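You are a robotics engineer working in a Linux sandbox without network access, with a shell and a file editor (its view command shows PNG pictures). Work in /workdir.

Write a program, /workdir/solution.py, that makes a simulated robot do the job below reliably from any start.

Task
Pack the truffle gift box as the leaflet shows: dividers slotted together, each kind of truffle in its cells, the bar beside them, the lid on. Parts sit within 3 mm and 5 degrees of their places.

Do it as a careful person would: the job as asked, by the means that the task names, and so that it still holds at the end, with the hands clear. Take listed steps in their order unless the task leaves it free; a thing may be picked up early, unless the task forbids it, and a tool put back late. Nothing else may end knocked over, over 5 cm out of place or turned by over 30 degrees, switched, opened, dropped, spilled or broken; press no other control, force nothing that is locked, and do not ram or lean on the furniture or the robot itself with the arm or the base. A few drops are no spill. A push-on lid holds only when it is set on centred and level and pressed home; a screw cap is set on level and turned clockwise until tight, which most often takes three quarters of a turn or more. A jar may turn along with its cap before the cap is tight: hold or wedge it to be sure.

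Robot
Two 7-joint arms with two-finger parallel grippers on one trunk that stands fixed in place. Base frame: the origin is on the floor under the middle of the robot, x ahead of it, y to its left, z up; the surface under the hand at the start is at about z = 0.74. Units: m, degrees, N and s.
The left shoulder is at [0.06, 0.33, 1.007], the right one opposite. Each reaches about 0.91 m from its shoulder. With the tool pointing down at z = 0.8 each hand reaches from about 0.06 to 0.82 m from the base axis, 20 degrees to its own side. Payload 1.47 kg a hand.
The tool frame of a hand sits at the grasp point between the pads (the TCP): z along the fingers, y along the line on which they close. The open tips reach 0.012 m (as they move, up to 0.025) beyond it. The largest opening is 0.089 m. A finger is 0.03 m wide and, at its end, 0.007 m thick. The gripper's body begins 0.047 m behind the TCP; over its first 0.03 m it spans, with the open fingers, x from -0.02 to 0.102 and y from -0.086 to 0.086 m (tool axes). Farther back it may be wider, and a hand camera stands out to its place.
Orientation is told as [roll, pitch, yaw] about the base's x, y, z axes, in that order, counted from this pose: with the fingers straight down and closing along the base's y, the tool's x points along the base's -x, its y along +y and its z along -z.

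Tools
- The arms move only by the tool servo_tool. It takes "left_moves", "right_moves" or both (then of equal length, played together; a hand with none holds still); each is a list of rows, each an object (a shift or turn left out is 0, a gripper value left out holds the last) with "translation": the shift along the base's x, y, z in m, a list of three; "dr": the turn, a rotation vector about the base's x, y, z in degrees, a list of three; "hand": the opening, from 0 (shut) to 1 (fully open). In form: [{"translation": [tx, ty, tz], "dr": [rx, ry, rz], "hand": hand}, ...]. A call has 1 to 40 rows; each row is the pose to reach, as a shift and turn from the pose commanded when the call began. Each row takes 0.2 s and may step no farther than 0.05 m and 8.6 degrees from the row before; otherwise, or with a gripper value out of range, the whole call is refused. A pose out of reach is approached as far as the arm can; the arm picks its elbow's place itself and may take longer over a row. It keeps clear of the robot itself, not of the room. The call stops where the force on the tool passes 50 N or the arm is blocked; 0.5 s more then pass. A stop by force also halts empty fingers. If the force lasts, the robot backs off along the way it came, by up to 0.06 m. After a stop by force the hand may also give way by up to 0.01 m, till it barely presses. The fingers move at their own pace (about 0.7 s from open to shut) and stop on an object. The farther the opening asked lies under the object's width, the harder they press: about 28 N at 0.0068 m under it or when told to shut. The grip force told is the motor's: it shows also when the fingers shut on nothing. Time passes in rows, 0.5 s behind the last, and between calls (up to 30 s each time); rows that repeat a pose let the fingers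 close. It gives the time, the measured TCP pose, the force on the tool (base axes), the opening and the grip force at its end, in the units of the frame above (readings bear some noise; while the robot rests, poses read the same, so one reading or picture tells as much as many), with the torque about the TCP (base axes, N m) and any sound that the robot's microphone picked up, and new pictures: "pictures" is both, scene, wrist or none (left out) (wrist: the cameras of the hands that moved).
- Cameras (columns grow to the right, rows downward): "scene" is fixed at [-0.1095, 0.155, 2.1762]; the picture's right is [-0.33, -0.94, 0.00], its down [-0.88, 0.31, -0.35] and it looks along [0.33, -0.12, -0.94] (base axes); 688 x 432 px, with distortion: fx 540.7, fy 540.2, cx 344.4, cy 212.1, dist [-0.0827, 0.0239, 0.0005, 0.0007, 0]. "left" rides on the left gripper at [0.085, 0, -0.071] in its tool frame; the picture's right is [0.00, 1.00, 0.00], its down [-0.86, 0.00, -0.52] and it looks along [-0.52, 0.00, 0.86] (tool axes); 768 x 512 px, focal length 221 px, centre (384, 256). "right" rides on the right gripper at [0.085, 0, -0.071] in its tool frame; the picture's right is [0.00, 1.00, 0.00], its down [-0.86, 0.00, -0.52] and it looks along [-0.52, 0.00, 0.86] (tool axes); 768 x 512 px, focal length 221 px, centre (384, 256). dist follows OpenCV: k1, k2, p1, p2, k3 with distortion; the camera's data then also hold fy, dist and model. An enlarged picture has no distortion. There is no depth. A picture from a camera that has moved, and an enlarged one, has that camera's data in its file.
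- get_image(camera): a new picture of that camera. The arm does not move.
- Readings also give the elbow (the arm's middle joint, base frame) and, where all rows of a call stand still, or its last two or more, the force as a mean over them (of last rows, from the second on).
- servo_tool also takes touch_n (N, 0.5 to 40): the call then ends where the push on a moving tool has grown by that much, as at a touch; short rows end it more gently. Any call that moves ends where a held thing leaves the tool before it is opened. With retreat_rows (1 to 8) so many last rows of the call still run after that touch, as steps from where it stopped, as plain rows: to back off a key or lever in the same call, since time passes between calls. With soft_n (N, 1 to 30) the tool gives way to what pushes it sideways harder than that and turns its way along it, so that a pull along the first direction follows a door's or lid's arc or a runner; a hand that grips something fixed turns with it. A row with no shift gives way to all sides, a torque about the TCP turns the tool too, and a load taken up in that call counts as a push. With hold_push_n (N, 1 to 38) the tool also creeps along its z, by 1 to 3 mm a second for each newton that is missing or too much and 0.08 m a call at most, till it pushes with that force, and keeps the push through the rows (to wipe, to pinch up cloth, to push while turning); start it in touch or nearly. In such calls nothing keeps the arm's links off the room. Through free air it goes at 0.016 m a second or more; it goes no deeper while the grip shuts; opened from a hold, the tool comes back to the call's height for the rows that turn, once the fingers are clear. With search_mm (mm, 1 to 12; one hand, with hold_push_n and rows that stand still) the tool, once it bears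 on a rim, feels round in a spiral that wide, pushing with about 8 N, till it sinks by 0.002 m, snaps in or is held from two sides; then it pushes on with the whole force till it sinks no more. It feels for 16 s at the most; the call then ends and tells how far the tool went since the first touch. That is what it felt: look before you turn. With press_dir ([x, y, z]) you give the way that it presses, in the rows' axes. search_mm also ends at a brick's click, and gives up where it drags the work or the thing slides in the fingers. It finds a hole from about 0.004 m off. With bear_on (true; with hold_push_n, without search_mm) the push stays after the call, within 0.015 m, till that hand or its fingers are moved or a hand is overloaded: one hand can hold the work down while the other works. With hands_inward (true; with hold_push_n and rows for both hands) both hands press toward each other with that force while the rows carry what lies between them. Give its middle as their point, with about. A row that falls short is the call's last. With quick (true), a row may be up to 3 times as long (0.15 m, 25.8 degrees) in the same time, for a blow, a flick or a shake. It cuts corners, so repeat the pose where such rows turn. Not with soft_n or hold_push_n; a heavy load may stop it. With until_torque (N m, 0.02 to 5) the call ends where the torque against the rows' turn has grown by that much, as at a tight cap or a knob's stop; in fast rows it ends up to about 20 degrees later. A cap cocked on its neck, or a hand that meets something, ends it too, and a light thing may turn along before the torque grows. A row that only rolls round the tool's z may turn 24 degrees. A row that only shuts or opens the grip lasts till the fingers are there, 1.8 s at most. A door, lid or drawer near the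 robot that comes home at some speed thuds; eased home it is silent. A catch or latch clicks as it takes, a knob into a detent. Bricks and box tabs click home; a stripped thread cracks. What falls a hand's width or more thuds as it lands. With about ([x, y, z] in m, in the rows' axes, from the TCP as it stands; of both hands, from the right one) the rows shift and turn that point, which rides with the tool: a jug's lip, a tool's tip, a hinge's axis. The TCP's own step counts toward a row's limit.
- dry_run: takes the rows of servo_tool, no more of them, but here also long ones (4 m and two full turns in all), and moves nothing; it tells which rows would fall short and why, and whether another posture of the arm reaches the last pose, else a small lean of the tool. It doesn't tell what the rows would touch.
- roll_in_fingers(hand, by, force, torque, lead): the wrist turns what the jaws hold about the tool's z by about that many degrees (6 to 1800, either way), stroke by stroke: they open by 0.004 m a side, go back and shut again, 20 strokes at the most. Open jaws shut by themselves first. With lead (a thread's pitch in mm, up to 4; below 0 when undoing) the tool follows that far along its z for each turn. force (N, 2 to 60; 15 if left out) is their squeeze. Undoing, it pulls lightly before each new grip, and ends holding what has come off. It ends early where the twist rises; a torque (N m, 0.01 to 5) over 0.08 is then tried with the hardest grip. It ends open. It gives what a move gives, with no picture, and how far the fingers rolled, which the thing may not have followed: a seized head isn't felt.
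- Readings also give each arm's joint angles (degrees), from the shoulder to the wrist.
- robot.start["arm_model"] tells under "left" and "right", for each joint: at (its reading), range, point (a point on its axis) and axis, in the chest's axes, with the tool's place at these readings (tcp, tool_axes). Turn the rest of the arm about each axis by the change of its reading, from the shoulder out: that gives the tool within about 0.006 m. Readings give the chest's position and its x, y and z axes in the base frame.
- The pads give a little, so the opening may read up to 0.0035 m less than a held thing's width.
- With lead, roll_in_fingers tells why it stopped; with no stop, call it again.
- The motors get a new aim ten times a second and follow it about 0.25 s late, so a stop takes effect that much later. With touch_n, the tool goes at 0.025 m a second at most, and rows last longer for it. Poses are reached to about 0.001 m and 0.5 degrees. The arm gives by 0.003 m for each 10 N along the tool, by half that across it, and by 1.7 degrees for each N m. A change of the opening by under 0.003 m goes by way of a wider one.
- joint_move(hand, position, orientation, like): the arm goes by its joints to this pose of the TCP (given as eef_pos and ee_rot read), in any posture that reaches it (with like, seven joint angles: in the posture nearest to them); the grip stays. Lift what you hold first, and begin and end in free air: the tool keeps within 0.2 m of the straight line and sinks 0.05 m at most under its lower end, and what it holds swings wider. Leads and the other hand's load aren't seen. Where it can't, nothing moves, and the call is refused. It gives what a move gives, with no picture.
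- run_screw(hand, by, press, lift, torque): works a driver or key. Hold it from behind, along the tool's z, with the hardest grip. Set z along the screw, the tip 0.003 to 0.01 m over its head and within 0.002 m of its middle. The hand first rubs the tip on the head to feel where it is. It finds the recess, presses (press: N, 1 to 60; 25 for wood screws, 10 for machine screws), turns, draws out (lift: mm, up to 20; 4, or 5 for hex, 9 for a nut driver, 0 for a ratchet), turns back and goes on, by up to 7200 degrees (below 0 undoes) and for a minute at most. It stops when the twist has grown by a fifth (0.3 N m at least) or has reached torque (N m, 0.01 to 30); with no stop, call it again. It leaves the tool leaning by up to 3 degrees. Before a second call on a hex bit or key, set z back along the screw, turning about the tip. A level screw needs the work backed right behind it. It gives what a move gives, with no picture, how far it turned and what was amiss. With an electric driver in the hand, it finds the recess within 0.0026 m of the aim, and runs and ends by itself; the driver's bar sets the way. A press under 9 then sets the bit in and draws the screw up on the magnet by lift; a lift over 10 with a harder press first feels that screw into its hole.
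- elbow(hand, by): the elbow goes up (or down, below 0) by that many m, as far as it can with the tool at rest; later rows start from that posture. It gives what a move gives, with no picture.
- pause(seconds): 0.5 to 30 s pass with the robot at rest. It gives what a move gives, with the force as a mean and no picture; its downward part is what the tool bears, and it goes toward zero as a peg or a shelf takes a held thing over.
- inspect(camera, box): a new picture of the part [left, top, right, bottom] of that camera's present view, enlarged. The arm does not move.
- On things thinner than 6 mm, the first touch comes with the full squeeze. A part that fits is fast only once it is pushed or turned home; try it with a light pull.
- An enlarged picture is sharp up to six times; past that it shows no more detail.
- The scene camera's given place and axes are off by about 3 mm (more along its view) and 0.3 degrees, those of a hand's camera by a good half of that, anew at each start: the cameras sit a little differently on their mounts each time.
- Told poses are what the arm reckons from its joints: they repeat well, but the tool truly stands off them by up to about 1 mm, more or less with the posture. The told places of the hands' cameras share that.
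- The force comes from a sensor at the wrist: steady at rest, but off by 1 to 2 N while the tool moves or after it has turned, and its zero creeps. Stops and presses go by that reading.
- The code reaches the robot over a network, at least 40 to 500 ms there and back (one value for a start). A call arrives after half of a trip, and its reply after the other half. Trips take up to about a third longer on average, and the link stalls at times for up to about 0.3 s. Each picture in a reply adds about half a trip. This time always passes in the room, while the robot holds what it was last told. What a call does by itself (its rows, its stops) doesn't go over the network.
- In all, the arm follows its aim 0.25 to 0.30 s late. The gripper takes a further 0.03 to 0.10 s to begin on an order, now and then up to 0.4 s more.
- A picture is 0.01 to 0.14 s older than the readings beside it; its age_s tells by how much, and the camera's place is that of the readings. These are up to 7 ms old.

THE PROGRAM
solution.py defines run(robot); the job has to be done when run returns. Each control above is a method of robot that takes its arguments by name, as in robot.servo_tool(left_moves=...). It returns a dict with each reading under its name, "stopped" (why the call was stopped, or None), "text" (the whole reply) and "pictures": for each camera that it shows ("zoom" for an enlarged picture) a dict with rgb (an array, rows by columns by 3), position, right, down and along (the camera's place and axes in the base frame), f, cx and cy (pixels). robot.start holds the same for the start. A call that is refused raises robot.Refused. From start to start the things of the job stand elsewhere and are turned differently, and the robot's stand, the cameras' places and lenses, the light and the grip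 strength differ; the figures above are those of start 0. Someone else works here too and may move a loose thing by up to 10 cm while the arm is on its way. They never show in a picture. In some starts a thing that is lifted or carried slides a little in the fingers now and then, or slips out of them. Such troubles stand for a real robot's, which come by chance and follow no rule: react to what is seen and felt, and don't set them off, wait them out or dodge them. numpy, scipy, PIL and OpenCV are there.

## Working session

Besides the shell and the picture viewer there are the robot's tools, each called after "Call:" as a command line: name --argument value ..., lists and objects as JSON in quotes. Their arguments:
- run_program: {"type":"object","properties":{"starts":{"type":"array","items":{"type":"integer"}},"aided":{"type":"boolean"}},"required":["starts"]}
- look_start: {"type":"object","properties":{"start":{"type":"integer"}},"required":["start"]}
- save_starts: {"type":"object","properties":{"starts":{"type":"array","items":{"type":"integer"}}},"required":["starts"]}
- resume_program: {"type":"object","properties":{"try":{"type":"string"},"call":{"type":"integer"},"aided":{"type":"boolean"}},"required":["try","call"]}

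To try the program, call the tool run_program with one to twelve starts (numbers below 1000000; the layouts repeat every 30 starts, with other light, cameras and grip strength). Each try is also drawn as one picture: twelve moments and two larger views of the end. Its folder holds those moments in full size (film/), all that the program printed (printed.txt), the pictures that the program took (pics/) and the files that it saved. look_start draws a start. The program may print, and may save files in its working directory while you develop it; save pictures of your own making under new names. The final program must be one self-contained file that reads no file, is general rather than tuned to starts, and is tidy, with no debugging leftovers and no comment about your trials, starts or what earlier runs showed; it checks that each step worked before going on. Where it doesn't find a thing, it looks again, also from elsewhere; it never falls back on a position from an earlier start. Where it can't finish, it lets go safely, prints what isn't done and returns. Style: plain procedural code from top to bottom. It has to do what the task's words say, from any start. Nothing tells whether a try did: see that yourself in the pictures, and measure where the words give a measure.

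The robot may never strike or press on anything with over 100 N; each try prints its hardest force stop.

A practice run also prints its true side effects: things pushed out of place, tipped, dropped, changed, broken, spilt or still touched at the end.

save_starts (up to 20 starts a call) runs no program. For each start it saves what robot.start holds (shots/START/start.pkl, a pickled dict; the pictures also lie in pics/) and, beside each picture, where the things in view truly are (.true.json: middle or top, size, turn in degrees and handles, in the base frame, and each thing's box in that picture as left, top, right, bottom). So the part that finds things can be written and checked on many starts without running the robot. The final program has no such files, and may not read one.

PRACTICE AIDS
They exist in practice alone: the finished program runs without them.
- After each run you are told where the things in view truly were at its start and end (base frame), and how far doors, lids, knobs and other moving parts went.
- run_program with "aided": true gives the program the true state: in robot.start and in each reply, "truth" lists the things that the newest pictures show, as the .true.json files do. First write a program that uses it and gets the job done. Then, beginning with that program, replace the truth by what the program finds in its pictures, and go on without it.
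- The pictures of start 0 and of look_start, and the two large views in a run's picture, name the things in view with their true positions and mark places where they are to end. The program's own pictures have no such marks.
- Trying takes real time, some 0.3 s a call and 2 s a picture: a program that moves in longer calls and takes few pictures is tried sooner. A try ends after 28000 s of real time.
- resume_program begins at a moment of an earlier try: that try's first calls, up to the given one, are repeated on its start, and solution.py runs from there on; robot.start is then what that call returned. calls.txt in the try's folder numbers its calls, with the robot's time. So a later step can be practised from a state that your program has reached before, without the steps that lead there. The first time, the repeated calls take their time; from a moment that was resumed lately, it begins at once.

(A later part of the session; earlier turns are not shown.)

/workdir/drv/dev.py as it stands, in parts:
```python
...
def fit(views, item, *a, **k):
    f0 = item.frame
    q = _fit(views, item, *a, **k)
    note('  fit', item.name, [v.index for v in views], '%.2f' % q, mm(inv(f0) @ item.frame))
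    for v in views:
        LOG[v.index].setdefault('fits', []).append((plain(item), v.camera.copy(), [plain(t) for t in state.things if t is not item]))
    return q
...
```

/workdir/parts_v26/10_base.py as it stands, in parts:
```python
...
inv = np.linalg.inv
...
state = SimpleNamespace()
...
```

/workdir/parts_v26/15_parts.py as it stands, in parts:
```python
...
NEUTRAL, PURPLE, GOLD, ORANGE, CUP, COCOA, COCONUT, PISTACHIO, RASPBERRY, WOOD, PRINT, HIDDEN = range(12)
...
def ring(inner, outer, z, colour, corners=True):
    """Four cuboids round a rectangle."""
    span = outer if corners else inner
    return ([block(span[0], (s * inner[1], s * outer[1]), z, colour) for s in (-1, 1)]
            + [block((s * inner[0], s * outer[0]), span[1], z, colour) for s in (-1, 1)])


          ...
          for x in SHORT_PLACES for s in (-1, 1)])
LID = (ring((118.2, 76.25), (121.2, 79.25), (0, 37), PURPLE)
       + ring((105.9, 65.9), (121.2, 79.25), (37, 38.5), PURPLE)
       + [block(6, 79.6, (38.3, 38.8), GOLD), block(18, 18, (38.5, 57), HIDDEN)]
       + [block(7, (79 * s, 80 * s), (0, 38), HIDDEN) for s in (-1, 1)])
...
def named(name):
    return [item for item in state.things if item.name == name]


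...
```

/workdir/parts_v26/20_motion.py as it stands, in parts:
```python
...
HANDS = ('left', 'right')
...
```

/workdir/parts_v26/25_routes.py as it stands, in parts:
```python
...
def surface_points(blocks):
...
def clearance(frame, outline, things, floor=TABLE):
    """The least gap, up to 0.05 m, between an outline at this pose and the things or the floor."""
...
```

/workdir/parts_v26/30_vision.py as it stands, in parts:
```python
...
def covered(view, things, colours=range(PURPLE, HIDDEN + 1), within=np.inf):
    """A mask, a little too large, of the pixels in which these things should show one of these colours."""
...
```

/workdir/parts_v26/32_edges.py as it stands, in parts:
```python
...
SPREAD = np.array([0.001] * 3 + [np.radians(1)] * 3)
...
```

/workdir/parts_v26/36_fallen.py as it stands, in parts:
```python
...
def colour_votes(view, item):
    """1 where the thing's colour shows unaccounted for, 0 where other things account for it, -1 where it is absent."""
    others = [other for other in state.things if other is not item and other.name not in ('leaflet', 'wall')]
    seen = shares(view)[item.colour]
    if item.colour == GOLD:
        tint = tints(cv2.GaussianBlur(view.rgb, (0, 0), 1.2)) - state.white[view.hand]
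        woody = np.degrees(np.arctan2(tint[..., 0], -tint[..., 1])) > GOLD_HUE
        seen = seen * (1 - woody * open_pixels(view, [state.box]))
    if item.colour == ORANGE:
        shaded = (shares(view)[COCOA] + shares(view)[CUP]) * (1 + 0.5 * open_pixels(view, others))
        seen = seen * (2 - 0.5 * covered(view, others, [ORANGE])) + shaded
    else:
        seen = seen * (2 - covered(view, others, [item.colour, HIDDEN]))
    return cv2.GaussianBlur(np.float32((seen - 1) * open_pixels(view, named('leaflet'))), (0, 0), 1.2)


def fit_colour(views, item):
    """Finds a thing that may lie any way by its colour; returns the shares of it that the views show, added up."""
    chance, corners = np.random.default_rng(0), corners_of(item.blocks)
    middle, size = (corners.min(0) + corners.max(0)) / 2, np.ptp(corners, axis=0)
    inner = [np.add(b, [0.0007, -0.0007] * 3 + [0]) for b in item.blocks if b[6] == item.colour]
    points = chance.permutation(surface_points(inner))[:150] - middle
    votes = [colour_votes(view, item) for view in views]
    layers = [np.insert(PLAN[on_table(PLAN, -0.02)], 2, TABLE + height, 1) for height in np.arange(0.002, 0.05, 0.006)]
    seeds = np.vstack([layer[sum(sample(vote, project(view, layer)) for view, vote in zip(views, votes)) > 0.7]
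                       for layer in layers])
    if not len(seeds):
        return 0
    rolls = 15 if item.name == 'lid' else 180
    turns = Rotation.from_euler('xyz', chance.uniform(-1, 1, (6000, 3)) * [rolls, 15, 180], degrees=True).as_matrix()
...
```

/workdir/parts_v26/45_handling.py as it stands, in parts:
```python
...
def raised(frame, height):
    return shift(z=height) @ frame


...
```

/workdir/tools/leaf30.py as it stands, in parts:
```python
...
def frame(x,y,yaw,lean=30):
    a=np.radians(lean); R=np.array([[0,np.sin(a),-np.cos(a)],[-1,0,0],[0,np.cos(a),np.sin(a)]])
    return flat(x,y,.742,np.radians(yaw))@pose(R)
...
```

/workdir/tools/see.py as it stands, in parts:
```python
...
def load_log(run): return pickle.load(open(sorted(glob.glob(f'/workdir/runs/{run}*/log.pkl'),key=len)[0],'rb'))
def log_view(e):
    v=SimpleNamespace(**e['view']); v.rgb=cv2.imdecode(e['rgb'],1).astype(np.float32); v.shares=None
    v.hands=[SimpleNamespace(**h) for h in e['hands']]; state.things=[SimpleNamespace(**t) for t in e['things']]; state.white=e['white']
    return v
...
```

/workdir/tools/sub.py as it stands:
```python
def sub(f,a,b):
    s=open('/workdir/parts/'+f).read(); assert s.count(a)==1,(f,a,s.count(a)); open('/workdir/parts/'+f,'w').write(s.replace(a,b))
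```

```bash
cd /workdir && cat drv/dev.py drv/drop.py drv/e14.py drv/e9.py; cat tools/fallen.py; cat tools/see.py; cat tools/brief.sh; ls runs | tail -30
```

```text
from copy import deepcopy
import pickle, time, traceback, sys
np.set_printoptions(suppress=True, linewidth=160, precision=4)
LOG = []
NOTES = open('notes.txt', 'w', buffering=1)
def note(*a):
    print('%4d %6.1f' % (state.robot.n, state.reply['time']), *a, file=NOTES)
def alarm(*a):
    note('!!', *a)
def mm(f):
    return 'None' if f is None else '(%.1f %.1f %.1f | %.1f %.1f %.1f)' % (*(f[:3, 3] * 1000), *Rotation.from_matrix(f[:3, :3]).as_rotvec(degrees=True))
def plain(ns): return {k: deepcopy(v) for k, v in vars(ns).items() if k not in ('marks', 'shares', 'rgb', 'hands')}
_take_view = take_view
def take_view(hand, window):
    v = _take_view(hand, window)
    v.index = len(LOG)
    LOG.append(dict(view=plain(v), rgb=cv2.imencode('.jpg', v.rgb.astype(np.uint8), [1, 95])[1], hands=[plain(h) for h in v.hands], things=[plain(t) for t in state.things], white=deepcopy(getattr(state, 'white', None)), time=state.reply['time'], call=state.robot.n, truth=state.robot.last.get('truth')))
    return v
_fit = fit
def fit(views, item, *a, **k):
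    f0 = item.frame
    q = _fit(views, item, *a, **k)
    note('  fit', item.name, [v.index for v in views], '%.2f' % q, mm(inv(f0) @ item.frame))
    for v in views:
        LOG[v.index].setdefault('fits', []).append((plain(item), v.camera.copy(), [plain(t) for t in state.things if t is not item]))
    return q
_search = search
def search(views, *a, **k):
    q, f = _search(views, *a, **k)
    note('  search', [v.index for v in views], '%.2f' % q, mm(f))
    return q, f
_fit_truffle = fit_truffle
def fit_truffle(views, guess, *a, **k):
    q, f, kind = _fit_truffle(views, guess, *a, **k)
    note('  truffle', [v.index for v in views], KINDS[kind], '%.2f' % q, np.round(f[:3, 3] * 1000, 1), np.round((f[:3, 3] - guess) * 1000, 1), 'tilt %.0f' % tilt_of(f[:3, 2]))
    for v in views: LOG[v.index].setdefault('truffles', []).append(f)
    return q, f, kind
_servo = servo
def servo(hand, poses, *a, **k):
    ok = _servo(hand, poses, *a, **k)
    if not ok and not state.reply['stopped']: alarm('  SHORT', hand, mm(inv(poses[-1]) @ tool(hand)), [l for l in state.reply['text'].split(chr(10)) if not l.startswith(('left_', 'right_', 'time', 'chest'))][:2])
    return ok
class Counter:
    def __init__(self, robot, n=0): self.__dict__.update(r=robot, n=n, last={})
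    def __getattr__(self, name):
        a = getattr(self.r, name)
        if not callable(a) or name == 'Refused': return a
        def call(*x, **k):
            self.n += 1; out = a(*x, **k); self.last = out
            if name == 'dry_run' and 'every row is in reach' not in out['text']: note('  dry:', out['text'][:170])
            if name == 'servo_tool' and out['stopped']:
                (note if 'as was asked' in out['stopped'] else alarm)('  STOP', out['stopped'][:60])
            if name == 'servo_tool':
                for key in out:
                    if 'sound' in key and out[key]: note('  sound', out[key])
            return out
        return call
def describe(x):
    if isinstance(x, np.ndarray) and x.shape == (4, 4): return mm(x)
    if isinstance(x, SimpleNamespace): return getattr(x, 'name', 'view')
    if isinstance(x, tuple): return '(' + ','.join(describe(y) for y in x) + ')'
    if isinstance(x, float): return '%.4f' % x
    return str(x)[:20] if not isinstance(x, list) else '[%d]' % len(x)
def traced(name, save=False, loud=False):
    if name not in globals(): return
    inner = globals()[name]
    def outer(*a, **k):
        (alarm if loud else note)('>', name, *[describe(x) for x in a], *(['j', np.round(reading(a[0], 'joint angles')).astype(int).tolist()] if save and a and a[0] in HANDS else []))
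        if save: save_state()
        return inner(*a, **k)
    globals()[name] = outer
def resulted(name):
    if name not in globals(): return
    inner = globals()[name]
    def outer(*a, **k):
        out = inner(*a, **k)
        note('   ', name, '->', describe(out), *(['F', reading(a[0], 'wrist_force'), 'w', width(a[0]), reading(a[0], 'grip_force')] if name in ('lower', 'set_fingers') else [np.round(reading(a[0], 'joint angles'))] if name == 'take_posture' else []))
        return out
    globals()[name] = outer
def save_state():
    keep = {k: v for k, v in vars(state).items() if k not in ('robot', 'lens', 'reply')}
    keep['lens'] = {h: SimpleNamespace(**{**vars(v), 'rgb': np.zeros((512, 768, 0))}) for h, v in state.lens.items()}
    keep['reply'] = {k: v for k, v in state.reply.items() if k != 'pictures'}
    pickle.dump(keep, open('state_%d.pkl' % state.robot.n, 'wb'))
def resume(robot, run, call):
    import glob
    vars(state).update(pickle.load(open(sorted(glob.glob(f'/workdir/runs/{run}*/state_{call}.pkl'), key=len)[0], 'rb')))
    state.robot = Counter(robot, call)
for _n in ('put_in', 'fill_cell', 'pack_bar', 'close_lid', 'calibrate', 'withdraw', 'pack_truffles', 'fit_dividers'): traced(_n, save=True)
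for _n in ('stand_up', 'seek_missing', 'look_again', 'find_fallen', 'hand_over'): traced(_n, loud=True, save=_n == 'find_fallen')
for _n in ('locate', 'set_in_cell', 'insert_divider', 'survey', 'centre_in_cell', 'pick_cuboid', 'measure_wall'): traced(_n)
for _n in ('take_posture', 'lower', 'set_fingers', 'is_home', 'approach', 'grasp', 'hand_over', 'find_things'): resulted(_n)
_look_into = look_into
def look_into(hand, cell):
    t = _look_into(hand, cell)
    note('    look_into', hand, cell, *([KINDS[t.kind], np.round(1000 * apply(inv(state.box.frame @ cell_frame(*cell)), t.frame[:3, 3]), 1), 'tilt %.0f' % tilt_of(t.frame[:3, 2])] if t else [None]))
    return t
_fit_colour = fit_colour
def fit_colour(views, item):
    q = _fit_colour(views, item)
    note('  colour', item.name, [v.index for v in views], '%.2f' % q, mm(item.frame))
    for v in views: LOG[v.index].setdefault('fits', []).append((plain(item), v.camera.copy(), [plain(t) for t in state.things if t is not item]))
    return q
_turn_right_way = turn_right_way
def turn_right_way(views, item):
    note('  right way', _turn_right_way(views, item), mm(item.frame))
    c = apply(item.frame, corners_of(item.blocks)).mean(0)
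    ts = [t for t in state.robot.last.get('truth') or [] if item.name in t['name']]
    if ts:
        t = min(ts, key=lambda t: norm(t['centre'] - c))
        note('    true', np.round(1000 * (c - t['centre']), 1), 'yaw', t['yaw'], 'tilt', t.get('tilt'), '| mine yaw %.0f tilt %.0f' % (heading(item.frame[:3, 0]), tilt_of(item.frame[:3, 2])))
_init = Dropped.__init__
def _dropped(self, item): alarm('DROPPED', item.name, mm(item.frame)); _init(self, item)
Dropped.__init__ = _dropped
Dropped.__str__ = lambda self: 'dropped'
def guarded(job):
    try:
        job()
    except Exception:
        traceback.print_exc(file=NOTES); print(traceback.format_exc()[-120:])
    finally:
        pickle.dump(LOG, open('log.pkl', 'wb'))
_run = run
def run(robot):
    guarded(lambda: _run(Counter(robot)))


DROPS, TOPPLE = [], 12
def dropping(inner, hover):
    def outer(hand, item):
        if DROPS and DROPS[0] is None: DROPS.pop(0)
        elif DROPS:
            part, dx, dy, yaw = DROPS.pop(0)
            watch_box(OTHER[hand])
            seat = seat_for(hand, item.seats, inv(item.grip))
            goal = state.box.frame @ seat @ shift(z=hover) @ inv(item.grip)
            way = path(hand, state.aim[hand], goal, 0.005)
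            at = shift(dx, dy, 0) @ way[int(part * (len(way) - 1))] @ turn('z', yaw)
            while clearance(at, laden_outline(hand, 0.04), obstacles(hand)) < 0.008: at = raised(at, 0.005)
            travel(hand, at)
            frame = item.frame.copy()
            if item.name == 'divider' and TOPPLE: move(hand, state.aim[hand] @ turn('x', TOPPLE))
            let_go(hand, width(hand) + 0.02)
            item.frame[:3, 3] = (frame[:3, 3] + item.taken_at) / 2
            note('LET FALL at', mm(frame))
            raise Dropped(item)
        return inner(hand, item)
    return outer
insert_divider = dropping(insert_divider, 0.04)
insert_bar = dropping(insert_bar, 0.042)
set_lid_on = dropping(set_lid_on, 0.04)
def job(robot):
    begin(Counter(robot))
    get_ready()
    chance = np.random.default_rng(int(1e4 * robot.start['left_eef_pos'][0]))
    def draw(): return (chance.choice([chance.uniform(0, 1), chance.uniform(0.7, 1), 1]), *chance.uniform(-0.012, 0.012, 2) * chance.choice([0.1, 1]), chance.uniform(-8, 8) * chance.choice([0.1, 1]))
    fit_dividers(range(6))
    pack_truffles()
    DROPS[:] = [draw()]
    pack_bar()
    DROPS[:] = [draw()]
    if chance.uniform() < 0.25:
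        note('FAKE box move'); state.box.checked_at = shift(0.01) @ state.box.checked_at
    close_lid()
    for hand in HANDS: withdraw(hand)
    print('all in')
def run(robot): guarded(lambda: job(robot))
def job(robot):
    resume(robot, '023_start26', 65)
    DROPS.extend([(0.5, 0, 0, 0)])
    put_in('left', make_divider(0), pick_divider, pick_cuboid, insert_divider)
def run(robot): guarded(lambda: job(robot))
# usage: fallen.py RUN name  -> replays the logged near views of find_fallen
exec(open('tools/see.py').read().split("if __name__")[0])
import re
def wire(v,item,im,col):
    C=project(v,apply(item.frame,corners_of([np.r_[np.c_[corners_of(item.blocks[:8]).min(0),corners_of(item.blocks[:8]).max(0)].ravel(),0]])))
    for a in range(8):
        for b in (1,2,4):
            if not a&b: cv2.line(im,tuple(C[a].round().astype(int)),tuple(C[a|b].round().astype(int)),col,1,cv2.LINE_AA)
    if hasattr(item,'signs'):
        for u in project(v,apply(item.frame,item.signs[::20])): cv2.circle(im,tuple(u.round().astype(int)),3,(255,255,0),-1)
ims=[];labels=[]
name=sys.argv[1]
for run in sys.argv[2:]:
    L=load_log(run); state.mount={h:np.eye(4) for h in HANDS}
    prev=None
    for line in open(f'runs/{run}/notes.txt'):
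        m=re.search(r'colour %s \[(.*)\]'%name,line)
        if not m: continue
        idx=[int(i) for i in m.group(1).split(',')]
        V=[log_view(L[i]) for i in idx]
        state.box=named('box')[0]
        item=SimpleNamespace(**[f[0] for f in L[idx[0]]['fits'] if f[0]['name']==name][0])
        item.frame=prev if len(idx)==3 else shift(0.3,0,1.5)
        q=fit_colour(V,item); prev=item.frame.copy()
        out='%s %s %.2f'%(run[4:],idx[0],q)
        if len(idx)==3:
            f=item.frame.copy(); it0=thing('',f,item.blocks)
            e=fit_lit(V,item,SPREAD*[3,3,3,8,4,4],0.006)
            out+=' fit %.2f moved %.1f %.1f'%(e,1000*difference(f@shift(z=0.0135),item.frame@shift(z=0.0135))[0],difference(f,item.frame)[1])
            if name!='lid': out+=' '+str(turn_right_way(V,item).round(2))
            out+=' low %.1f roll %.0f'%(1000*(extent_of(item)[:,2].min()-TABLE),tilt_of(item.frame[:3,2]))
            for v in V[1:]:
                im=np.ascontiguousarray(v.rgb.astype(np.uint8)[:,:,::-1]); wire(v,it0,im,(255,0,0)); wire(v,item,im,(0,255,0)); ims.append(im); labels.append(str(idx[0]))
        if len(idx)==3 or name=='lid': print(out,(1000*extent_of(item).mean(0)).round(0))
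pickle.dump((ims,labels),open('/tmp/ims.pkl','wb'))
montage(ims[:24],'view/a.png',6,330,labels[:24])
# usage: see.py RUN cols width i j k ...   (draws logged views with their fits)
exec(open('tools/dev.py').read())
def load_log(run): return pickle.load(open(sorted(glob.glob(f'/workdir/runs/{run}*/log.pkl'),key=len)[0],'rb'))
def log_view(e):
    v=SimpleNamespace(**e['view']); v.rgb=cv2.imdecode(e['rgb'],1).astype(np.float32); v.shares=None
    v.hands=[SimpleNamespace(**h) for h in e['hands']]; state.things=[SimpleNamespace(**t) for t in e['things']]; state.white=e['white']
    return v
if __name__=='__main__':
    L=load_log(sys.argv[1]); ims=[]
    for a in sys.argv[4:]:
        e=L[int(a.rstrip('r'))]; v=log_view(e); im=np.ascontiguousarray(v.rgb.astype(np.uint8)[:,:,::-1])
        if not a.endswith('r'):
            for it,cam,others in {f[0]['name']:f for f in e.get('fits',[])}.values():
                v.camera=cam; state.things=[SimpleNamespace(**t) for t in others]; im=draw(v,SimpleNamespace(**it),0.0005,im)
            for f in e.get('truffles',[])[-1:]:
                im=draw_truffle(v,f)
        ims.append(im)
    montage(ims,'view/a.png',int(sys.argv[2]),int(sys.argv[3]),sys.argv[4:])
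#!/bin/bash
# usage: brief.sh RUN from_call [to_call]   (short form of the notes)
awk -v a=$2 -v b=${3:-99999} '$1>=a && $1<=b' runs/$1/notes.txt | grep -v "set_fingers\|STOP stopped in row.*changed\|take_posture -> True\|search" | awk '{ $2=""; print }' | sed 's/F \[.*//; s/<function.*//' | cut -c1-${W:-125}
032_start48
032_start49
033_start32
033_start50
033_start51
033_start53
033_start54
033_start55
033_start56
033_start57
033_start58
033_start59
034_start51
035_start51
036_start51
037_start34
037_start35
037_start37
037_start38
037_start40
037_start51
037_start53
037_start58
038_start1
038_start14
038_start19
038_start24
038_start27
038_start3
038_start34
```

```bash
cd /workdir && for s in 1 24 14; do echo == $s; grep -n "close_lid" runs/038_start$s/notes.txt | head -2; c=$(grep "close_lid" runs/038_start$s/notes.txt | head -1 | awk '{print $1}'); tools/brief.sh 038_start$s $c | head -60; done; python3 tools/fallen.py lid 030_start12 038_start1 038_start14 038_start19 038_start24 038_start27 038_start34
```

```text
== 1
569: 766 1235.5 > close_lid
597:    close_lid()
766  fit box [188] 0.77 (-0.1 -0.5 0.9 | 0.2 -0.2 -0.1)
766  truffle [188] raspberry 0.70 [475.8 138. 761.7] [-0.6 -0.4 0. ] tilt 5
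766  truffle [188] raspberry 0.69 [475.7 138.1 761.7] [-0.1 0.1 0. ] tilt 0
766  look_into right (2, 1) raspberry [ 0.5 -0.6 0. ] tilt 0
766  > close_lid
766  > put_in left lid 
768  > locate lid left
774  fit lid [189, 190] 0.95 (-0.2 0.6 -0.1 | -0.0 0.1 -0.6)
779  approach -> (0.0 0.0 66.0 | 0.0 180.0 0.0)
780  fit lid [191] 0.79 (0.1 -0.2 0.5 | 0.0 -0.2 0.2)
782  lower -> -0.0001 
783  grasp -> True
790  LET FALL at (513.5 90.6 785.2 | 0.1 -0.1 75.2)
790  !! DROPPED lid (499.6 240.8 762.8 | 0.1 -0.1 75.2)
790  !! > find_fallen left lid j [20, 16, 8, 116, -4, 47, -74]
798  colour lid [193, 194] 0.20 (680.6 56.5 782.0 | 18.3 -27.2 -98.9)
798  > survey 0
815  colour lid [195, 196, 197, 198, 199] 0.33 (666.0 58.6 785.5 | 10.9 -18.7 -103.2)
826  colour lid [200, 201, 202] 0.00 (821.4 167.9 781.0 | -16.6 -7.1 37.1)
826  > survey -0.0600
843  colour lid [203, 204, 205, 206, 207] 0.08 (709.3 81.0 799.0 | -4.8 -18.9 -74.5)
== 24
552: 710  969.0 > close_lid
579:    close_lid()
710  fit box [170] 0.66 (0.8 -0.6 1.9 | 0.0 -0.1 -0.0)
710  truffle [170] raspberry 0.71 [415.7 100.5 762.6] [0.2 0.2 0. ] tilt 11
710  truffle [170] raspberry 0.71 [415.6 100.5 762.6] [-0.1 -0. 0. ] tilt 0
710  look_into right (2, 1) raspberry [-0.1 0.1 0. ] tilt 0
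710  > close_lid
710  > put_in left lid 
712  > locate lid left
719  fit lid [171, 172] 0.84 (-1.7 0.3 -0.7 | -0.1 0.1 -1.7)
721  approach -> (0.0 0.0 66.0 | 180.0 -0.0 0.0)
722  fit lid [173] 0.81 (1.3 0.4 0.8 | -0.0 0.0 0.1)
724  lower -> 0.0002 
725  grasp -> True
732  LET FALL at (466.3 104.4 785.3 | -0.4 -0.3 97.8)
732  !! DROPPED lid (451.8 250.5 762.7 | -0.4 -0.3 97.8)
732  !! > find_fallen left lid j [39, 8, -10, 128, 1, 43, 126]
741  colour lid [175, 176] 0.24 (629.0 65.4 797.5 | 12.6 -30.6 -83.6)
741  > survey 0
761  colour lid [177, 178, 179, 180, 181] 0.00 (710.1 102.4 844.7 | -11.7 -7.8 73.6)
763  > survey -0.0600
780  colour lid [182, 183, 184, 185, 186] 0.14 (678.1 39.6 774.8 | 11.4 -2.7 -24.5)
== 14
662: 913 1485.4 > close_lid
704:    close_lid()
913  fit box [207] 0.80 (-0.1 -0.3 -0.3 | -0.2 -0.3 -0.0)
913  truffle [207] raspberry 0.71 [446.6 17.5 762. ] [ 0.4 -0.5 0. ] tilt 12
913  truffle [207] raspberry 0.70 [446.5 17.5 762.1] [-0.1 -0.1 0. ] tilt 0
913  look_into right (2, 1) raspberry [-0.6 -0.2 0.1] tilt 0
913  > close_lid
913  > put_in left lid 
915  > locate lid left
921  fit lid [208, 209] 0.95 (-1.3 3.0 0.9 | -0.1 -0.0 0.4)
923  approach -> (0.0 0.0 66.0 | 127.3 -127.3 -0.0)
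924  fit lid [210] 0.80 (0.7 0.7 -0.5 | 0.1 0.1 -0.0)
926  lower -> -0.0001 
927  grasp -> True
934  LET FALL at (397.6 53.7 785.3 | -0.1 -0.4 104.9)
934  !! DROPPED lid (393.4 199.7 762.8 | -0.1 -0.4 104.9)
934  !! > find_fallen left lid j [30, 3, 10, 134, -1, 43, 56]
942  colour lid [212, 213] 0.65 (397.4 40.8 779.8 | -17.4 10.4 99.5)
954  colour lid [214, 215, 216] 1.11 (396.5 53.5 767.0 | -0.7 -0.2 104.5)
954  fit lid [214, 215, 216] 0.89 (-0.5 -0.0 0.4 | 0.5 -0.3 -0.1)
956  approach -> (0.0 0.0 66.0 | 127.3 127.3 0.0)
957  fit lid [217] 0.85 (0.1 0.4 -0.1 | -0.1 -0.1 -0.0)
959  lower -> -0.0004 
960  grasp -> True
968  fit box [219, 220] 0.73 (-0.5 0.1 0.3 | 0.1 0.0 0.0)
968  fit lid [219, 220] 0.37 (-3.5 1.7 -2.4 | -0.5 4.1 -0.6)
972  fit box [221, 222] 0.72 (-0.3 0.1 -0.1 | -0.0 0.1 -0.0)
972  fit lid [221, 222] 0.38 (-3.4 1.7 -2.8 | -0.5 4.0 -0.7)
976  fit box [223, 224] 0.73 (0.0 -0.0 -0.0 | 0.0 -0.0 0.0)
976  fit lid [223, 224] 0.37 (-3.4 1.7 -2.8 | -0.5 4.0 -0.7)
980  fit box [225, 226] 0.73 (-0.0 0.0 0.1 | -0.0 -0.0 -0.0)
980  fit lid [225, 226] 0.37 (-3.4 1.7 -2.9 | -0.5 4.0 -0.7)
984  fit box [227, 228] 0.72 (0.0 -0.0 -0.0 | 0.0 0.0 -0.0)
984  fit lid [227, 228] 0.37 (-3.4 1.7 -2.8 | -0.5 4.0 -0.7)
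988  fit box [229, 230] 0.72 (0.0 -0.0 -0.0 | 0.0 -0.0 0.0)
988  fit lid [229, 230] 0.37 (-3.4 1.7 -2.9 | -0.5 4.0 -0.7)
start12 72 1.14 [515. 354. 773.]
start12 74 2.02 fit 0.91 moved 0.9 0.4 low -0.8 roll 5 [513. 354. 775.]
start12 77 1.59 [512. 354. 774.]
start12 82 1.73 fit 0.91 moved 0.7 0.3 low -0.5 roll 5 [512. 353. 775.]
start12 85 1.52 [514. 353. 769.]
start12 90 1.72 fit 0.91 moved 0.8 0.4 low -0.4 roll 5 [512. 353. 775.]
start12 94 1.16 [487. 369. 768.]
start12 96 1.62 fit 0.86 moved 1.0 0.7 low -0.2 roll 0 [486. 368. 768.]
start12 99 1.55 [486. 368. 768.]
start12 104 1.63 fit 0.92 moved 0.7 0.2 low -0.5 roll 0 [486. 368. 768.]
start12 107 1.42 [486. 368. 768.]
start12 112 1.65 fit 0.92 moved 0.5 0.1 low -0.5 roll 0 [486. 368. 768.]
start1 193 0.20 [652.  63. 823.]
start1 195 0.00 [ 340.    5. 1490.]
start1 200 0.00 fit 0.00 moved 0.0 0.0 low 694.0 roll 14 [ 325.    7. 1497.]
start1 203 0.24 [655.  57. 809.]
start14 212 0.65 [395.  49. 810.]
start14 214 1.18 fit 0.87 moved 0.6 0.4 low 27.3 roll 0 [397.  53. 796.]
start19 186 0.40 [549. 101. 795.]
start19 188 0.84 fit 0.89 moved 0.6 0.5 low 3.9 roll 9 [543. 102. 793.]
start24 175 0.30 [618. 133. 802.]
start24 177 0.00 [ 336.    4. 1535.]
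start24 182 0.18 [662.  36. 835.]
start27 262 0.89 [493. 355. 780.]
start27 264 1.39 fit 0.90 moved 0.8 0.4 low 0.3 roll 6 [493. 355. 782.]
start34 219 0.54 [430.  43. 811.]
start34 221 0.26 fit 0.17 moved 7.9 7.5 low -0.2 roll 19 [574.  55. 807.]
```

View /workdir/view/a.png

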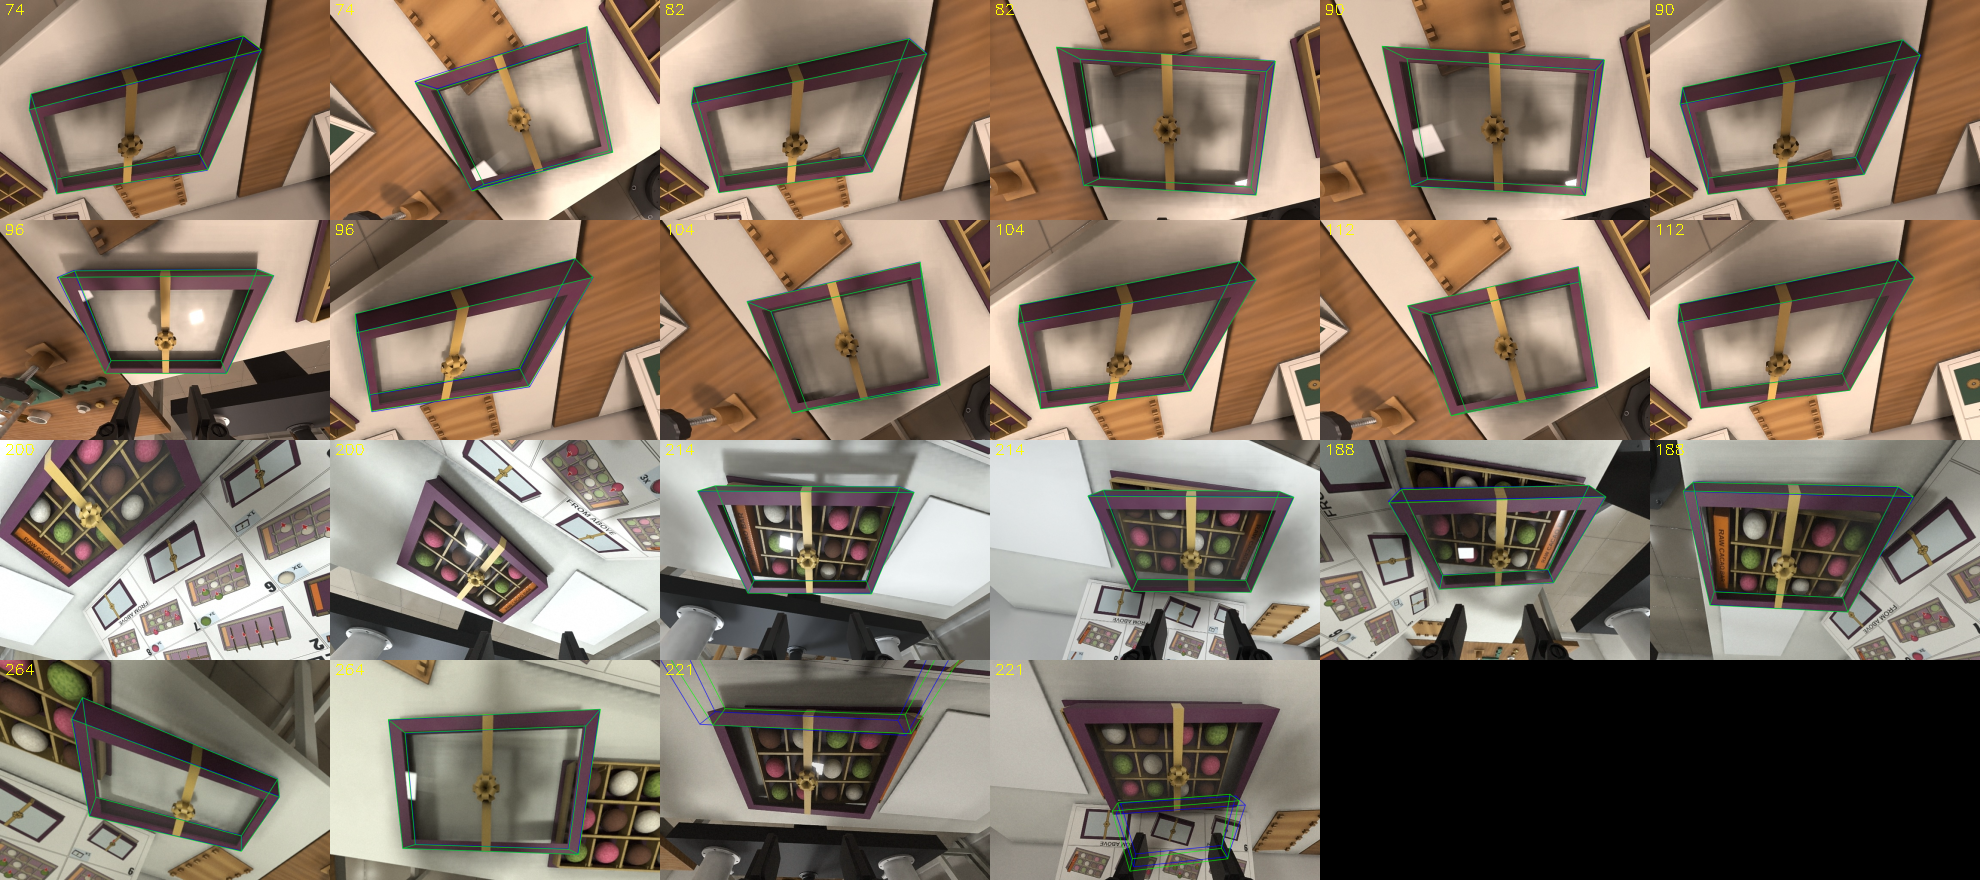

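```bash
cd /workdir && cp -r parts parts_v27 && python3 - <<'E'
exec(open('tools/sub.py').read())
sub('36_fallen.py', """    if item.colour == ORANGE:
        shaded""", """    if item.colour == PURPLE:
        seen = seen * (2 - 0.4 * covered(view, others, [PURPLE]))
    elif item.colour == ORANGE:
        shaded""")
sub('36_fallen.py', """    inner = [np.add(b, [0.0007, -0.0007] * 3 + [0]) for b in item.blocks if b[6] == item.colour]
""", """    shown = LID_TOP if item.name == 'lid' else item.blocks
    inner = [np.add(b, [0.0007, -0.0007] * 3 + [0]) for b in shown]
""")
sub('15_parts.py', """LID = (ring((118.2, 76.25), (121.2, 79.25), (0, 37), PURPLE)
       + ring((105.9, 65.9), (121.2, 79.25), (37, 38.5), PURPLE)
""", """LID_TOP = ring((105.9, 65.9), (121.2, 79.25), (37, 38.5), PURPLE)
LID = (ring((118.2, 76.25), (121.2, 79.25), (0, 37), PURPLE) + LID_TOP
""")
E
cat tools/dev.py | head -30; ./build.sh dev; time python3 tools/fallen.py lid 030_start12 038_start1 038_start14 038_start19 038_start24 038_start27 038_start34
```

```text
import sys,pickle,glob,json,time
sys.path.insert(0,'/workdir/tools')
for f in sorted(glob.glob('/workdir/parts/*.py')): exec(compile(open(f).read(),f,'exec'))
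from montage import montage
np.set_printoptions(suppress=True,linewidth=170,precision=4)
def survey_log(s): return pickle.load(open([p for r in ('009','010','011') for p in glob.glob(f'/workdir/runs/{r}_start{s}/log.pkl')][0],'rb'))
def truth_of(s):
    out={}
    for c in ('scene','left','right'):
        for t in json.load(open(f'/workdir/shots/{s}/pics/000_{c}.true.json'))['things']: out[(t['name'],tuple(t['centre']))]=t
    return list(out.values())
def dev_views(L):
    state.mount={'left':np.eye(4),'right':np.eye(4)}; V=[]
    for p in L:
        state.reply=p['state']
        V.append(make_view(p['hand'],p,[thing('hand',tool(h),gripper_blocks(float(reading(h,'width')))) for h in ('left','right')])); V[-1].p=p
    state.white={h:white_of([v for v in V[:5] if v.hand==h]) for h in ('left','right')}
    return V
def desc(f): return '%.3f %.3f %4.0f'%(f[0,3],f[1,3],heading(f[:3,0]))
COARSE=pickle.load(open('/workdir/view/coarse.pkl','rb'))
def draw(view,item,reach=0.001,im=None):
    if im is None: im=np.ascontiguousarray(np.clip(view.rgb,0,255).astype(np.uint8)[:,:,::-1])
    others=[t for t in state.things if t is not item]
    P,px,*_=visible_edges(view,item,others,reach)
    Q,N,_=find_edges(view,item,others,reach)
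    for u in px: cv2.circle(im,tuple(np.round(u*16).astype(int)),16,(0,0,255),-1,cv2.LINE_AA,4)
    if len(Q):
        e=(apply(inv(view.camera)@item.frame,Q)*N).sum(1)
        for u,r in zip(project(view,apply(item.frame,Q)),e): cv2.circle(im,tuple(np.round(u*16).astype(int)),18,(0,255,0) if abs(r)<0.0005 else (255,255,0),-1,cv2.LINE_AA,4)
    return im
2044 solution.py
start12 72 1.59 [513. 354. 772.]
start12 74 2.44 fit 0.91 moved 1.9 0.4 low -0.8 roll 5 [513. 354. 775.]
start12 77 1.51 [514. 353. 767.]
start12 82 2.19 fit 0.91 moved 1.4 0.4 low -0.5 roll 5 [512. 353. 775.]
start12 85 1.33 [514. 352. 766.]
start12 90 2.18 fit 0.91 moved 1.5 0.3 low -0.4 roll 5 [512. 353. 775.]
start12 94 1.61 [486. 368. 766.]
start12 96 2.56 fit 0.86 moved 1.6 0.3 low -0.2 roll 0 [486. 368. 768.]
start12 99 1.53 [487. 367. 763.]
start12 104 2.45 fit 0.92 moved 1.9 0.1 low -0.5 roll 0 [486. 368. 768.]
start12 107 1.34 [487. 367. 761.]
start12 112 2.45 fit 0.91 moved 1.8 0.1 low -0.5 roll 0 [486. 368. 768.]
start1 193 0.72 [515.  86. 765.]
start1 195 1.60 [514.  85. 771.]
start1 200 1.73 fit 0.95 moved 1.6 0.4 low 4.8 roll 0 [512.  86. 774.]
start1 203 2.01 [513.  85. 771.]
start14 212 0.80 [395.  53. 800.]
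start14 214 2.03 fit 0.87 moved 1.7 0.5 low 27.3 roll 0 [397.  53. 796.]
start19 186 0.84 [545.  98. 780.]
start19 188 1.74 fit 0.89 moved 1.7 0.4 low 3.9 roll 9 [543. 102. 793.]
start24 175 1.04 [466. 104. 778.]
start24 177 1.79 [465. 104. 777.]
start24 182 1.92 [465. 104. 775.]
start27 262 1.52 [492. 355. 780.]
start27 264 2.23 fit 0.90 moved 1.8 0.3 low 0.3 roll 6 [493. 355. 782.]
start34 219 0.86 [434.  35. 778.]
start34 221 2.16 fit 0.81 moved 1.5 0.3 low 2.6 roll 6 [430.  39. 784.]
real	0m52.291s
user	0m52.322s
sys	0m1.408s
```

```bash
cd /workdir && cat > /tmp/a.py <<'E'
exec(open('tools/see.py').read().split("if __name__")[0])
L=load_log('038_start14')
v=log_view(L[217]); lid=SimpleNamespace(**L[217]['fits'][-1][0]); box=named('box')[0]
print(inv(box.frame)@lid.frame)
print(clearance(lid.frame, surface_points(lid.blocks), [box], 0))
for t in state.things: print(t.name, t.frame[:3,3], clearance(lid.first_place, surface_points(lid.blocks), [t], 0))
for i in (218,219,220): print(i, L[i]['call'], L[i]['view']['hand'], [ (t['name'],t['centre'],t.get('tilt')) for t in (L[i]['truth'] or []) if 'lid' in t['name']], [t['frame'][:3,3] for t in L[i]['things'] if t['name']=='lid'])
E
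python3 /tmp/a.py; awk '$1>=955 && $1<=968' runs/038_start14/notes.txt; python3 tools/see.py 038_start14 3 640 217 219 220; sed -n 955,970p runs/038_start14/calls.txt | cut -c1-200
```

```text
[[ 0.9953 -0.0973  0.002   0.0004]
 [ 0.0973  0.9953  0.0001 -0.005 ]
 [-0.002   0.0001  1.      0.0273]
 [ 0.      0.      0.      1.    ]]
-3.091797778281835e-05
leaflet [0.543 0.046 0.74 ] 0.05
wall [0.748 0.046 0.74 ] 0.05
box [0.3914 0.052  0.74  ] 0.03195032471047298
rack [0.6039 0.4028 0.7389] 0.022722586829218273
lid [0.3966 0.053  0.7674] 0.028482270002604358
218 964 right [] [array([0.3968, 0.0529, 0.8124])]
219 967 left [] [array([0.3911, 0.0521, 0.7849])]
220 968 right [] [array([0.3911, 0.0521, 0.7849])]
 956 1580.6     approach -> (0.0 0.0 66.0 | 127.3 127.3 0.0)
 957 1580.6   fit lid [217] 0.85 (0.1 0.4 -0.1 | -0.1 -0.1 -0.0)
 959 1584.6     lower -> -0.0004 F [ 0.   0.1 -0.1] w 0.0468 0.0
 960 1586.0     set_fingers -> 0.0340 F [ 0.4 -0.4  0.2] w 0.034 27.6
 960 1586.0     grasp -> True
 968 1598.1   fit box [219, 220] 0.73 (-0.5 0.1 0.3 | 0.1 0.0 0.0)
 968 1598.1   fit lid [219, 220] 0.37 (-3.5 1.7 -2.4 | -0.5 4.1 -0.6)
955 1579.0 s dry_run
956 1580.6 s servo_tool
957 1580.8 s inspect
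958 1582.6 s servo_tool
959 1584.6 s servo_tool
960 1586.0 s servo_tool
961 1588.2 s servo_tool
962 1588.7 s dry_run
963 1596.3 s servo_tool
964 1596.5 s inspect
965 1596.9 s dry_run
966 1598.1 s servo_tool
967 1598.3 s inspect
968 1598.7 s inspect
969 1601.6 s dry_run
970 1602.8 s servo_tool
```

View /workdir/view/a.png

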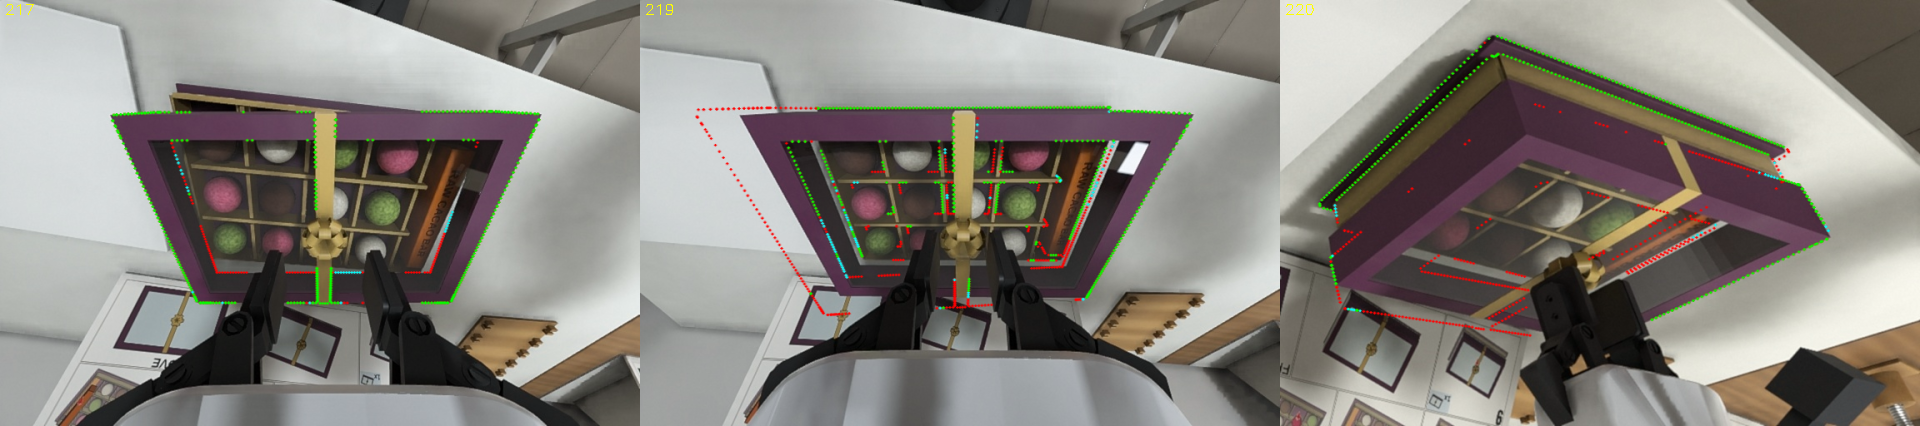

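```bash
cd /workdir && cat > /tmp/a.py <<'E'
exec(open('tools/see.py').read().split("if __name__")[0])
L=load_log('038_start14')
state.mount={h:np.eye(4) for h in HANDS}
for slid in (0,0.004,0.008,0.012,0.016):
  for reach in (0.008,0.016):
    V=[log_view(L[i]) for i in (219,220)]
    lid=named('lid')[0]; box=named('box')[0]
    fit(V,box)
    f0=lid.frame; lid.frame=raised(f0,-slid)
    q=fit(V,lid,SPREAD*[2,2,2,3,3,3],reach)
    d=inv(f0)@lid.frame
    print(slid,reach,'%.2f'%q,(1000*d[:3,3]).round(1),Rotation.from_matrix(d[:3,:3]).as_rotvec(degrees=True).round(1))
E
python3 /tmp/a.py; c=$(grep "pack_bar" runs/038_start3/notes.txt | head -1 | awk '{print $1}'); tools/brief.sh 038_start3 $c | grep -v "look_into\|  truffle" | head -120
```

```text
0 0.008 0.36 [-3.4  1.6 -3. ] [-0.5  3.8 -0.6]
0 0.016 0.81 [ -0.2   0.2 -12.5] [-0.2 -0.4  0.1]
0.004 0.008 0.81 [ -0.1   0.2 -12.6] [-0.2 -0.4  0.1]
0.004 0.016 0.81 [ -0.1   0.2 -12.6] [-0.2 -0.4  0.1]
0.008 0.008 0.81 [ -0.1   0.2 -12.7] [-0.2 -0.4  0.1]
0.008 0.016 0.81 [ -0.1   0.2 -12.7] [-0.2 -0.4  0.1]
0.012 0.008 0.81 [ -0.1   0.2 -12.7] [-0.2 -0.4  0.1]
0.012 0.016 0.81 [ -0.1   0.2 -12.7] [-0.2 -0.4  0.1]
0.016 0.008 0.81 [ -0.1   0.2 -12.8] [-0.2 -0.4  0.1]
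0.016 0.016 0.81 [ -0.1   0.2 -12.8] [-0.2 -0.4  0.1]
655  fit box [158] 0.84 (-0.3 -0.0 0.6 | -0.0 0.0 0.0)
655  > pack_bar
655  > put_in right bar 
655  > locate bar right
661  fit bar [159, 160] 1.00 (0.6 -1.3 -0.9 | -0.4 -0.1 -0.9)
663  approach -> (0.0 0.0 44.8 | 180.0 -0.0 0.0)
664  fit bar [161] 0.98 (-1.1 -0.2 0.4 | 0.4 0.0 -0.0)
666  lower -> 0.0002 
667  grasp -> True
674  LET FALL at (506.5 81.1 786.1 | 0.0 0.1 87.9)
674  !! DROPPED bar (563.9 -88.6 762.8 | 0.0 0.1 87.9)
674  !! > find_fallen right bar j [20, 38, 29, 91, -21, 57, -32]
682  colour bar [163, 164] 0.16 (500.6 90.1 766.2 | -18.2 36.4 -83.9)
682  > survey 0
701  colour bar [165, 166, 167, 168, 169] 1.90 (502.3 85.1 759.7 | -14.7 9.5 -91.7)
710  colour bar [170, 171, 172] 1.73 (506.2 80.5 753.6 | -9.9 -1.7 -93.8)
710  fit bar [170, 171, 172] 0.53 (-0.0 8.5 -10.0 | 14.4 7.7 0.3)
710  right way [0.8192 0.6 0.6 0.8192] (513.7 78.6 743.0 | -7.4 -7.3 86.7)
710  > pick_cuboid right bar
712  approach -> (15.0 0.0 44.8 | 180.0 -0.0 0.0)
714  lower -> -0.0003 
715  grasp -> True
723  fit box [174, 175] 0.86 (-1.7 0.7 -0.1 | 0.3 -0.1 -0.1)
723  fit bar [174, 175] 0.99 (1.3 -0.1 23.2 | 0.0 0.9 0.0)
723  fit bar [174] 1.00 (0.1 0.0 0.0 | 0.0 -0.0 -0.0)
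727  fit box [176, 177] 0.90 (-0.1 0.1 0.0 | 0.0 0.0 0.0)
727  fit bar [176, 177] 0.99 (0.4 -0.0 1.3 | -0.3 0.2 0.1)
727  fit bar [176] 1.00 (0.2 0.0 -0.0 | 0.0 -0.0 -0.0)
729  lower -> -0.0003 
734  fit box [178] 0.88 (0.1 -0.4 0.1 | -0.2 0.0 -0.1)
737  fit box [179] 0.82 (0.5 0.2 -0.4 | -0.4 0.1 0.0)
737  right way [0.3806 0.4 0.4 0.3827] (504.5 98.9 799.8 | -125.2 -129.2 -0.4)
737  !! > find_fallen right bar j [48, -28, -2, 145, -14, 53, 52]
745  colour bar [180, 181] 1.00 (510.1 99.4 770.5 | 123.9 -118.8 -14.8)
754  colour bar [182, 183, 184] 1.00 (503.0 98.0 749.1 | 0.6 7.2 91.6)
754  fit bar [182, 183, 184] 0.56 (2.3 7.9 5.8 | 15.4 -4.6 0.7)
754  right way [0.8559 0.6 0.6 0.8559] (495.5 100.5 755.3 | 16.3 15.9 90.7)
754  > pick_cuboid right bar
756  approach -> (0.0 0.0 44.8 | 0.0 180.0 0.0)
758  lower -> 0.0001 
761  grasp -> False
761  !! > find_fallen right bar j [42, 58, -9, 51, 19, 89, 122]
767  colour bar [185, 186] 0.74 (495.8 100.0 777.5 | 123.7 124.4 -1.6)
776  colour bar [187, 188, 189] 1.04 (497.0 100.7 749.7 | -5.1 1.9 -87.9)
776  fit bar [187, 188, 189] 0.42 (-0.2 -11.4 3.2 | -21.2 2.0 0.2)
776  > survey 0
798  colour bar [190, 191, 192, 193, 194] 1.81 (498.2 100.4 749.9 | 0.6 -1.8 -88.2)
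807  colour bar [195, 196, 197] 1.08 (499.2 99.6 775.3 | 127.6 -123.6 -3.8)
807  fit bar [195, 196, 197] 0.47 (-0.4 1.1 3.3 | -4.6 -0.1 -0.0)
807  right way [0.6 1.1409 1.1465 0.6 ] (494.1 100.0 745.4 | 6.4 6.2 91.7)
807  > pick_cuboid right bar
807  approach -> None
807  approach -> None
809  approach -> (0.0 0.0 44.8 | 180.0 -0.0 0.0)
811  lower -> 0.0044 
813  grasp -> False
813  !! > find_fallen right bar j [32, 43, 14, 79, -5, 64, -46]
819  colour bar [198, 199] 0.83 (491.0 99.5 769.8 | 104.2 106.8 33.8)
828  colour bar [200, 201, 202] 1.14 (498.4 99.7 774.4 | -128.8 124.8 -1.5)
828  fit bar [200, 201, 202] 0.55 (0.0 0.4 1.9 | -8.7 -0.3 -0.0)
828  right way [0.6 1.1478 1.1478 0.6 ] (494.6 99.6 745.7 | -5.9 5.8 -88.0)
828  > pick_cuboid right bar
828  approach -> None
828  approach -> None
830  approach -> (0.0 0.0 44.8 | 0.0 180.0 0.0)
832  lower -> 0.0038 
834  grasp -> False
834  !! > find_fallen right bar j [32, 43, 15, 80, -5, 64, -46]
840  colour bar [203, 204] 0.83 (491.3 99.1 769.3 | 105.5 107.6 36.3)
849  colour bar [205, 206, 207] 1.00 (500.6 100.7 776.8 | 126.1 -122.5 -6.3)
849  fit bar [205, 206, 207] 0.49 (0.8 2.1 4.9 | 6.8 -0.4 -0.2)
849  > survey 0
868  colour bar [208, 209, 210, 211, 212] 1.89 (498.7 99.9 749.2 | 1.6 -2.3 -88.1)
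877  colour bar [213, 214, 215] 0.96 (491.8 100.8 749.3 | -12.1 11.8 -87.6)
877  fit bar [213, 214, 215] 0.30 (0.5 -6.7 -0.5 | -10.6 0.0 -0.0)
877  > survey -0.0600
899  colour bar [216, 217, 218, 219, 220] 1.39 (499.5 100.1 777.0 | 125.5 -121.4 -2.9)
908  colour bar [221, 222, 223] 1.05 (499.5 99.6 776.2 | 126.9 -123.0 -1.3)
908  fit bar [221, 222, 223] 0.43 (-0.4 0.8 3.1 | -4.6 -1.7 -0.1)
908  right way [0.6 1.1307 1.1323 0.6 ] (495.0 99.8 746.4 | 5.9 6.0 91.6)
908  > pick_cuboid right bar
908  approach -> None
908  approach -> None
910  approach -> (0.0 0.0 44.8 | 180.0 -0.0 0.0)
912  lower -> 0.0024 
914  grasp -> False
914  !! > find_fallen right bar j [34, 42, 11, 80, -3, 64, -47]
920  colour bar [224, 225] 0.83 (491.1 99.5 769.9 | 105.0 107.5 34.6)
929  colour bar [226, 227, 228] 1.13 (498.2 100.0 774.1 | -128.7 125.2 -1.4)
929  fit bar [226, 227, 228] 0.50 (-0.1 -0.4 1.9 | -9.1 -1.2 -0.9)
929  right way [0.6 1.1617 1.1634 0.6 ] (494.7 100.3 745.5 | 7.0 5.8 92.3)
929  > pick_cuboid right bar
929  approach -> None
929  approach -> None
931  approach -> (30.0 0.7 44.4 | 178.0 -0.0 0.0)
933  lower -> 0.0030 
935  grasp -> False
935  !! > find_fallen right bar j [37, 45, 11, 76, -4, 64, -45]
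941  colour bar [229, 230] 0.72 (499.5 99.4 743.5 | 0.8 -2.5 -88.8)
950  colour bar [231, 232, 233] 1.09 (496.6 98.6 749.2 | 1.3 8.1 92.0)
950  fit bar [231, 232, 233] 0.52 (1.7 -0.8 -3.4 | -3.3 -4.7 -0.0)
950  right way [1.0944 0.6 0.6 1.0918] (496.9 100.1 745.6 | 2.4 1.8 92.0)
950  > pick_cuboid right bar
950  approach -> None
950  approach -> None
952  approach -> (0.0 -3.4 42.8 | -170.0 0.0 0.0)
954  lower -> 0.0067 
956  grasp -> False
```

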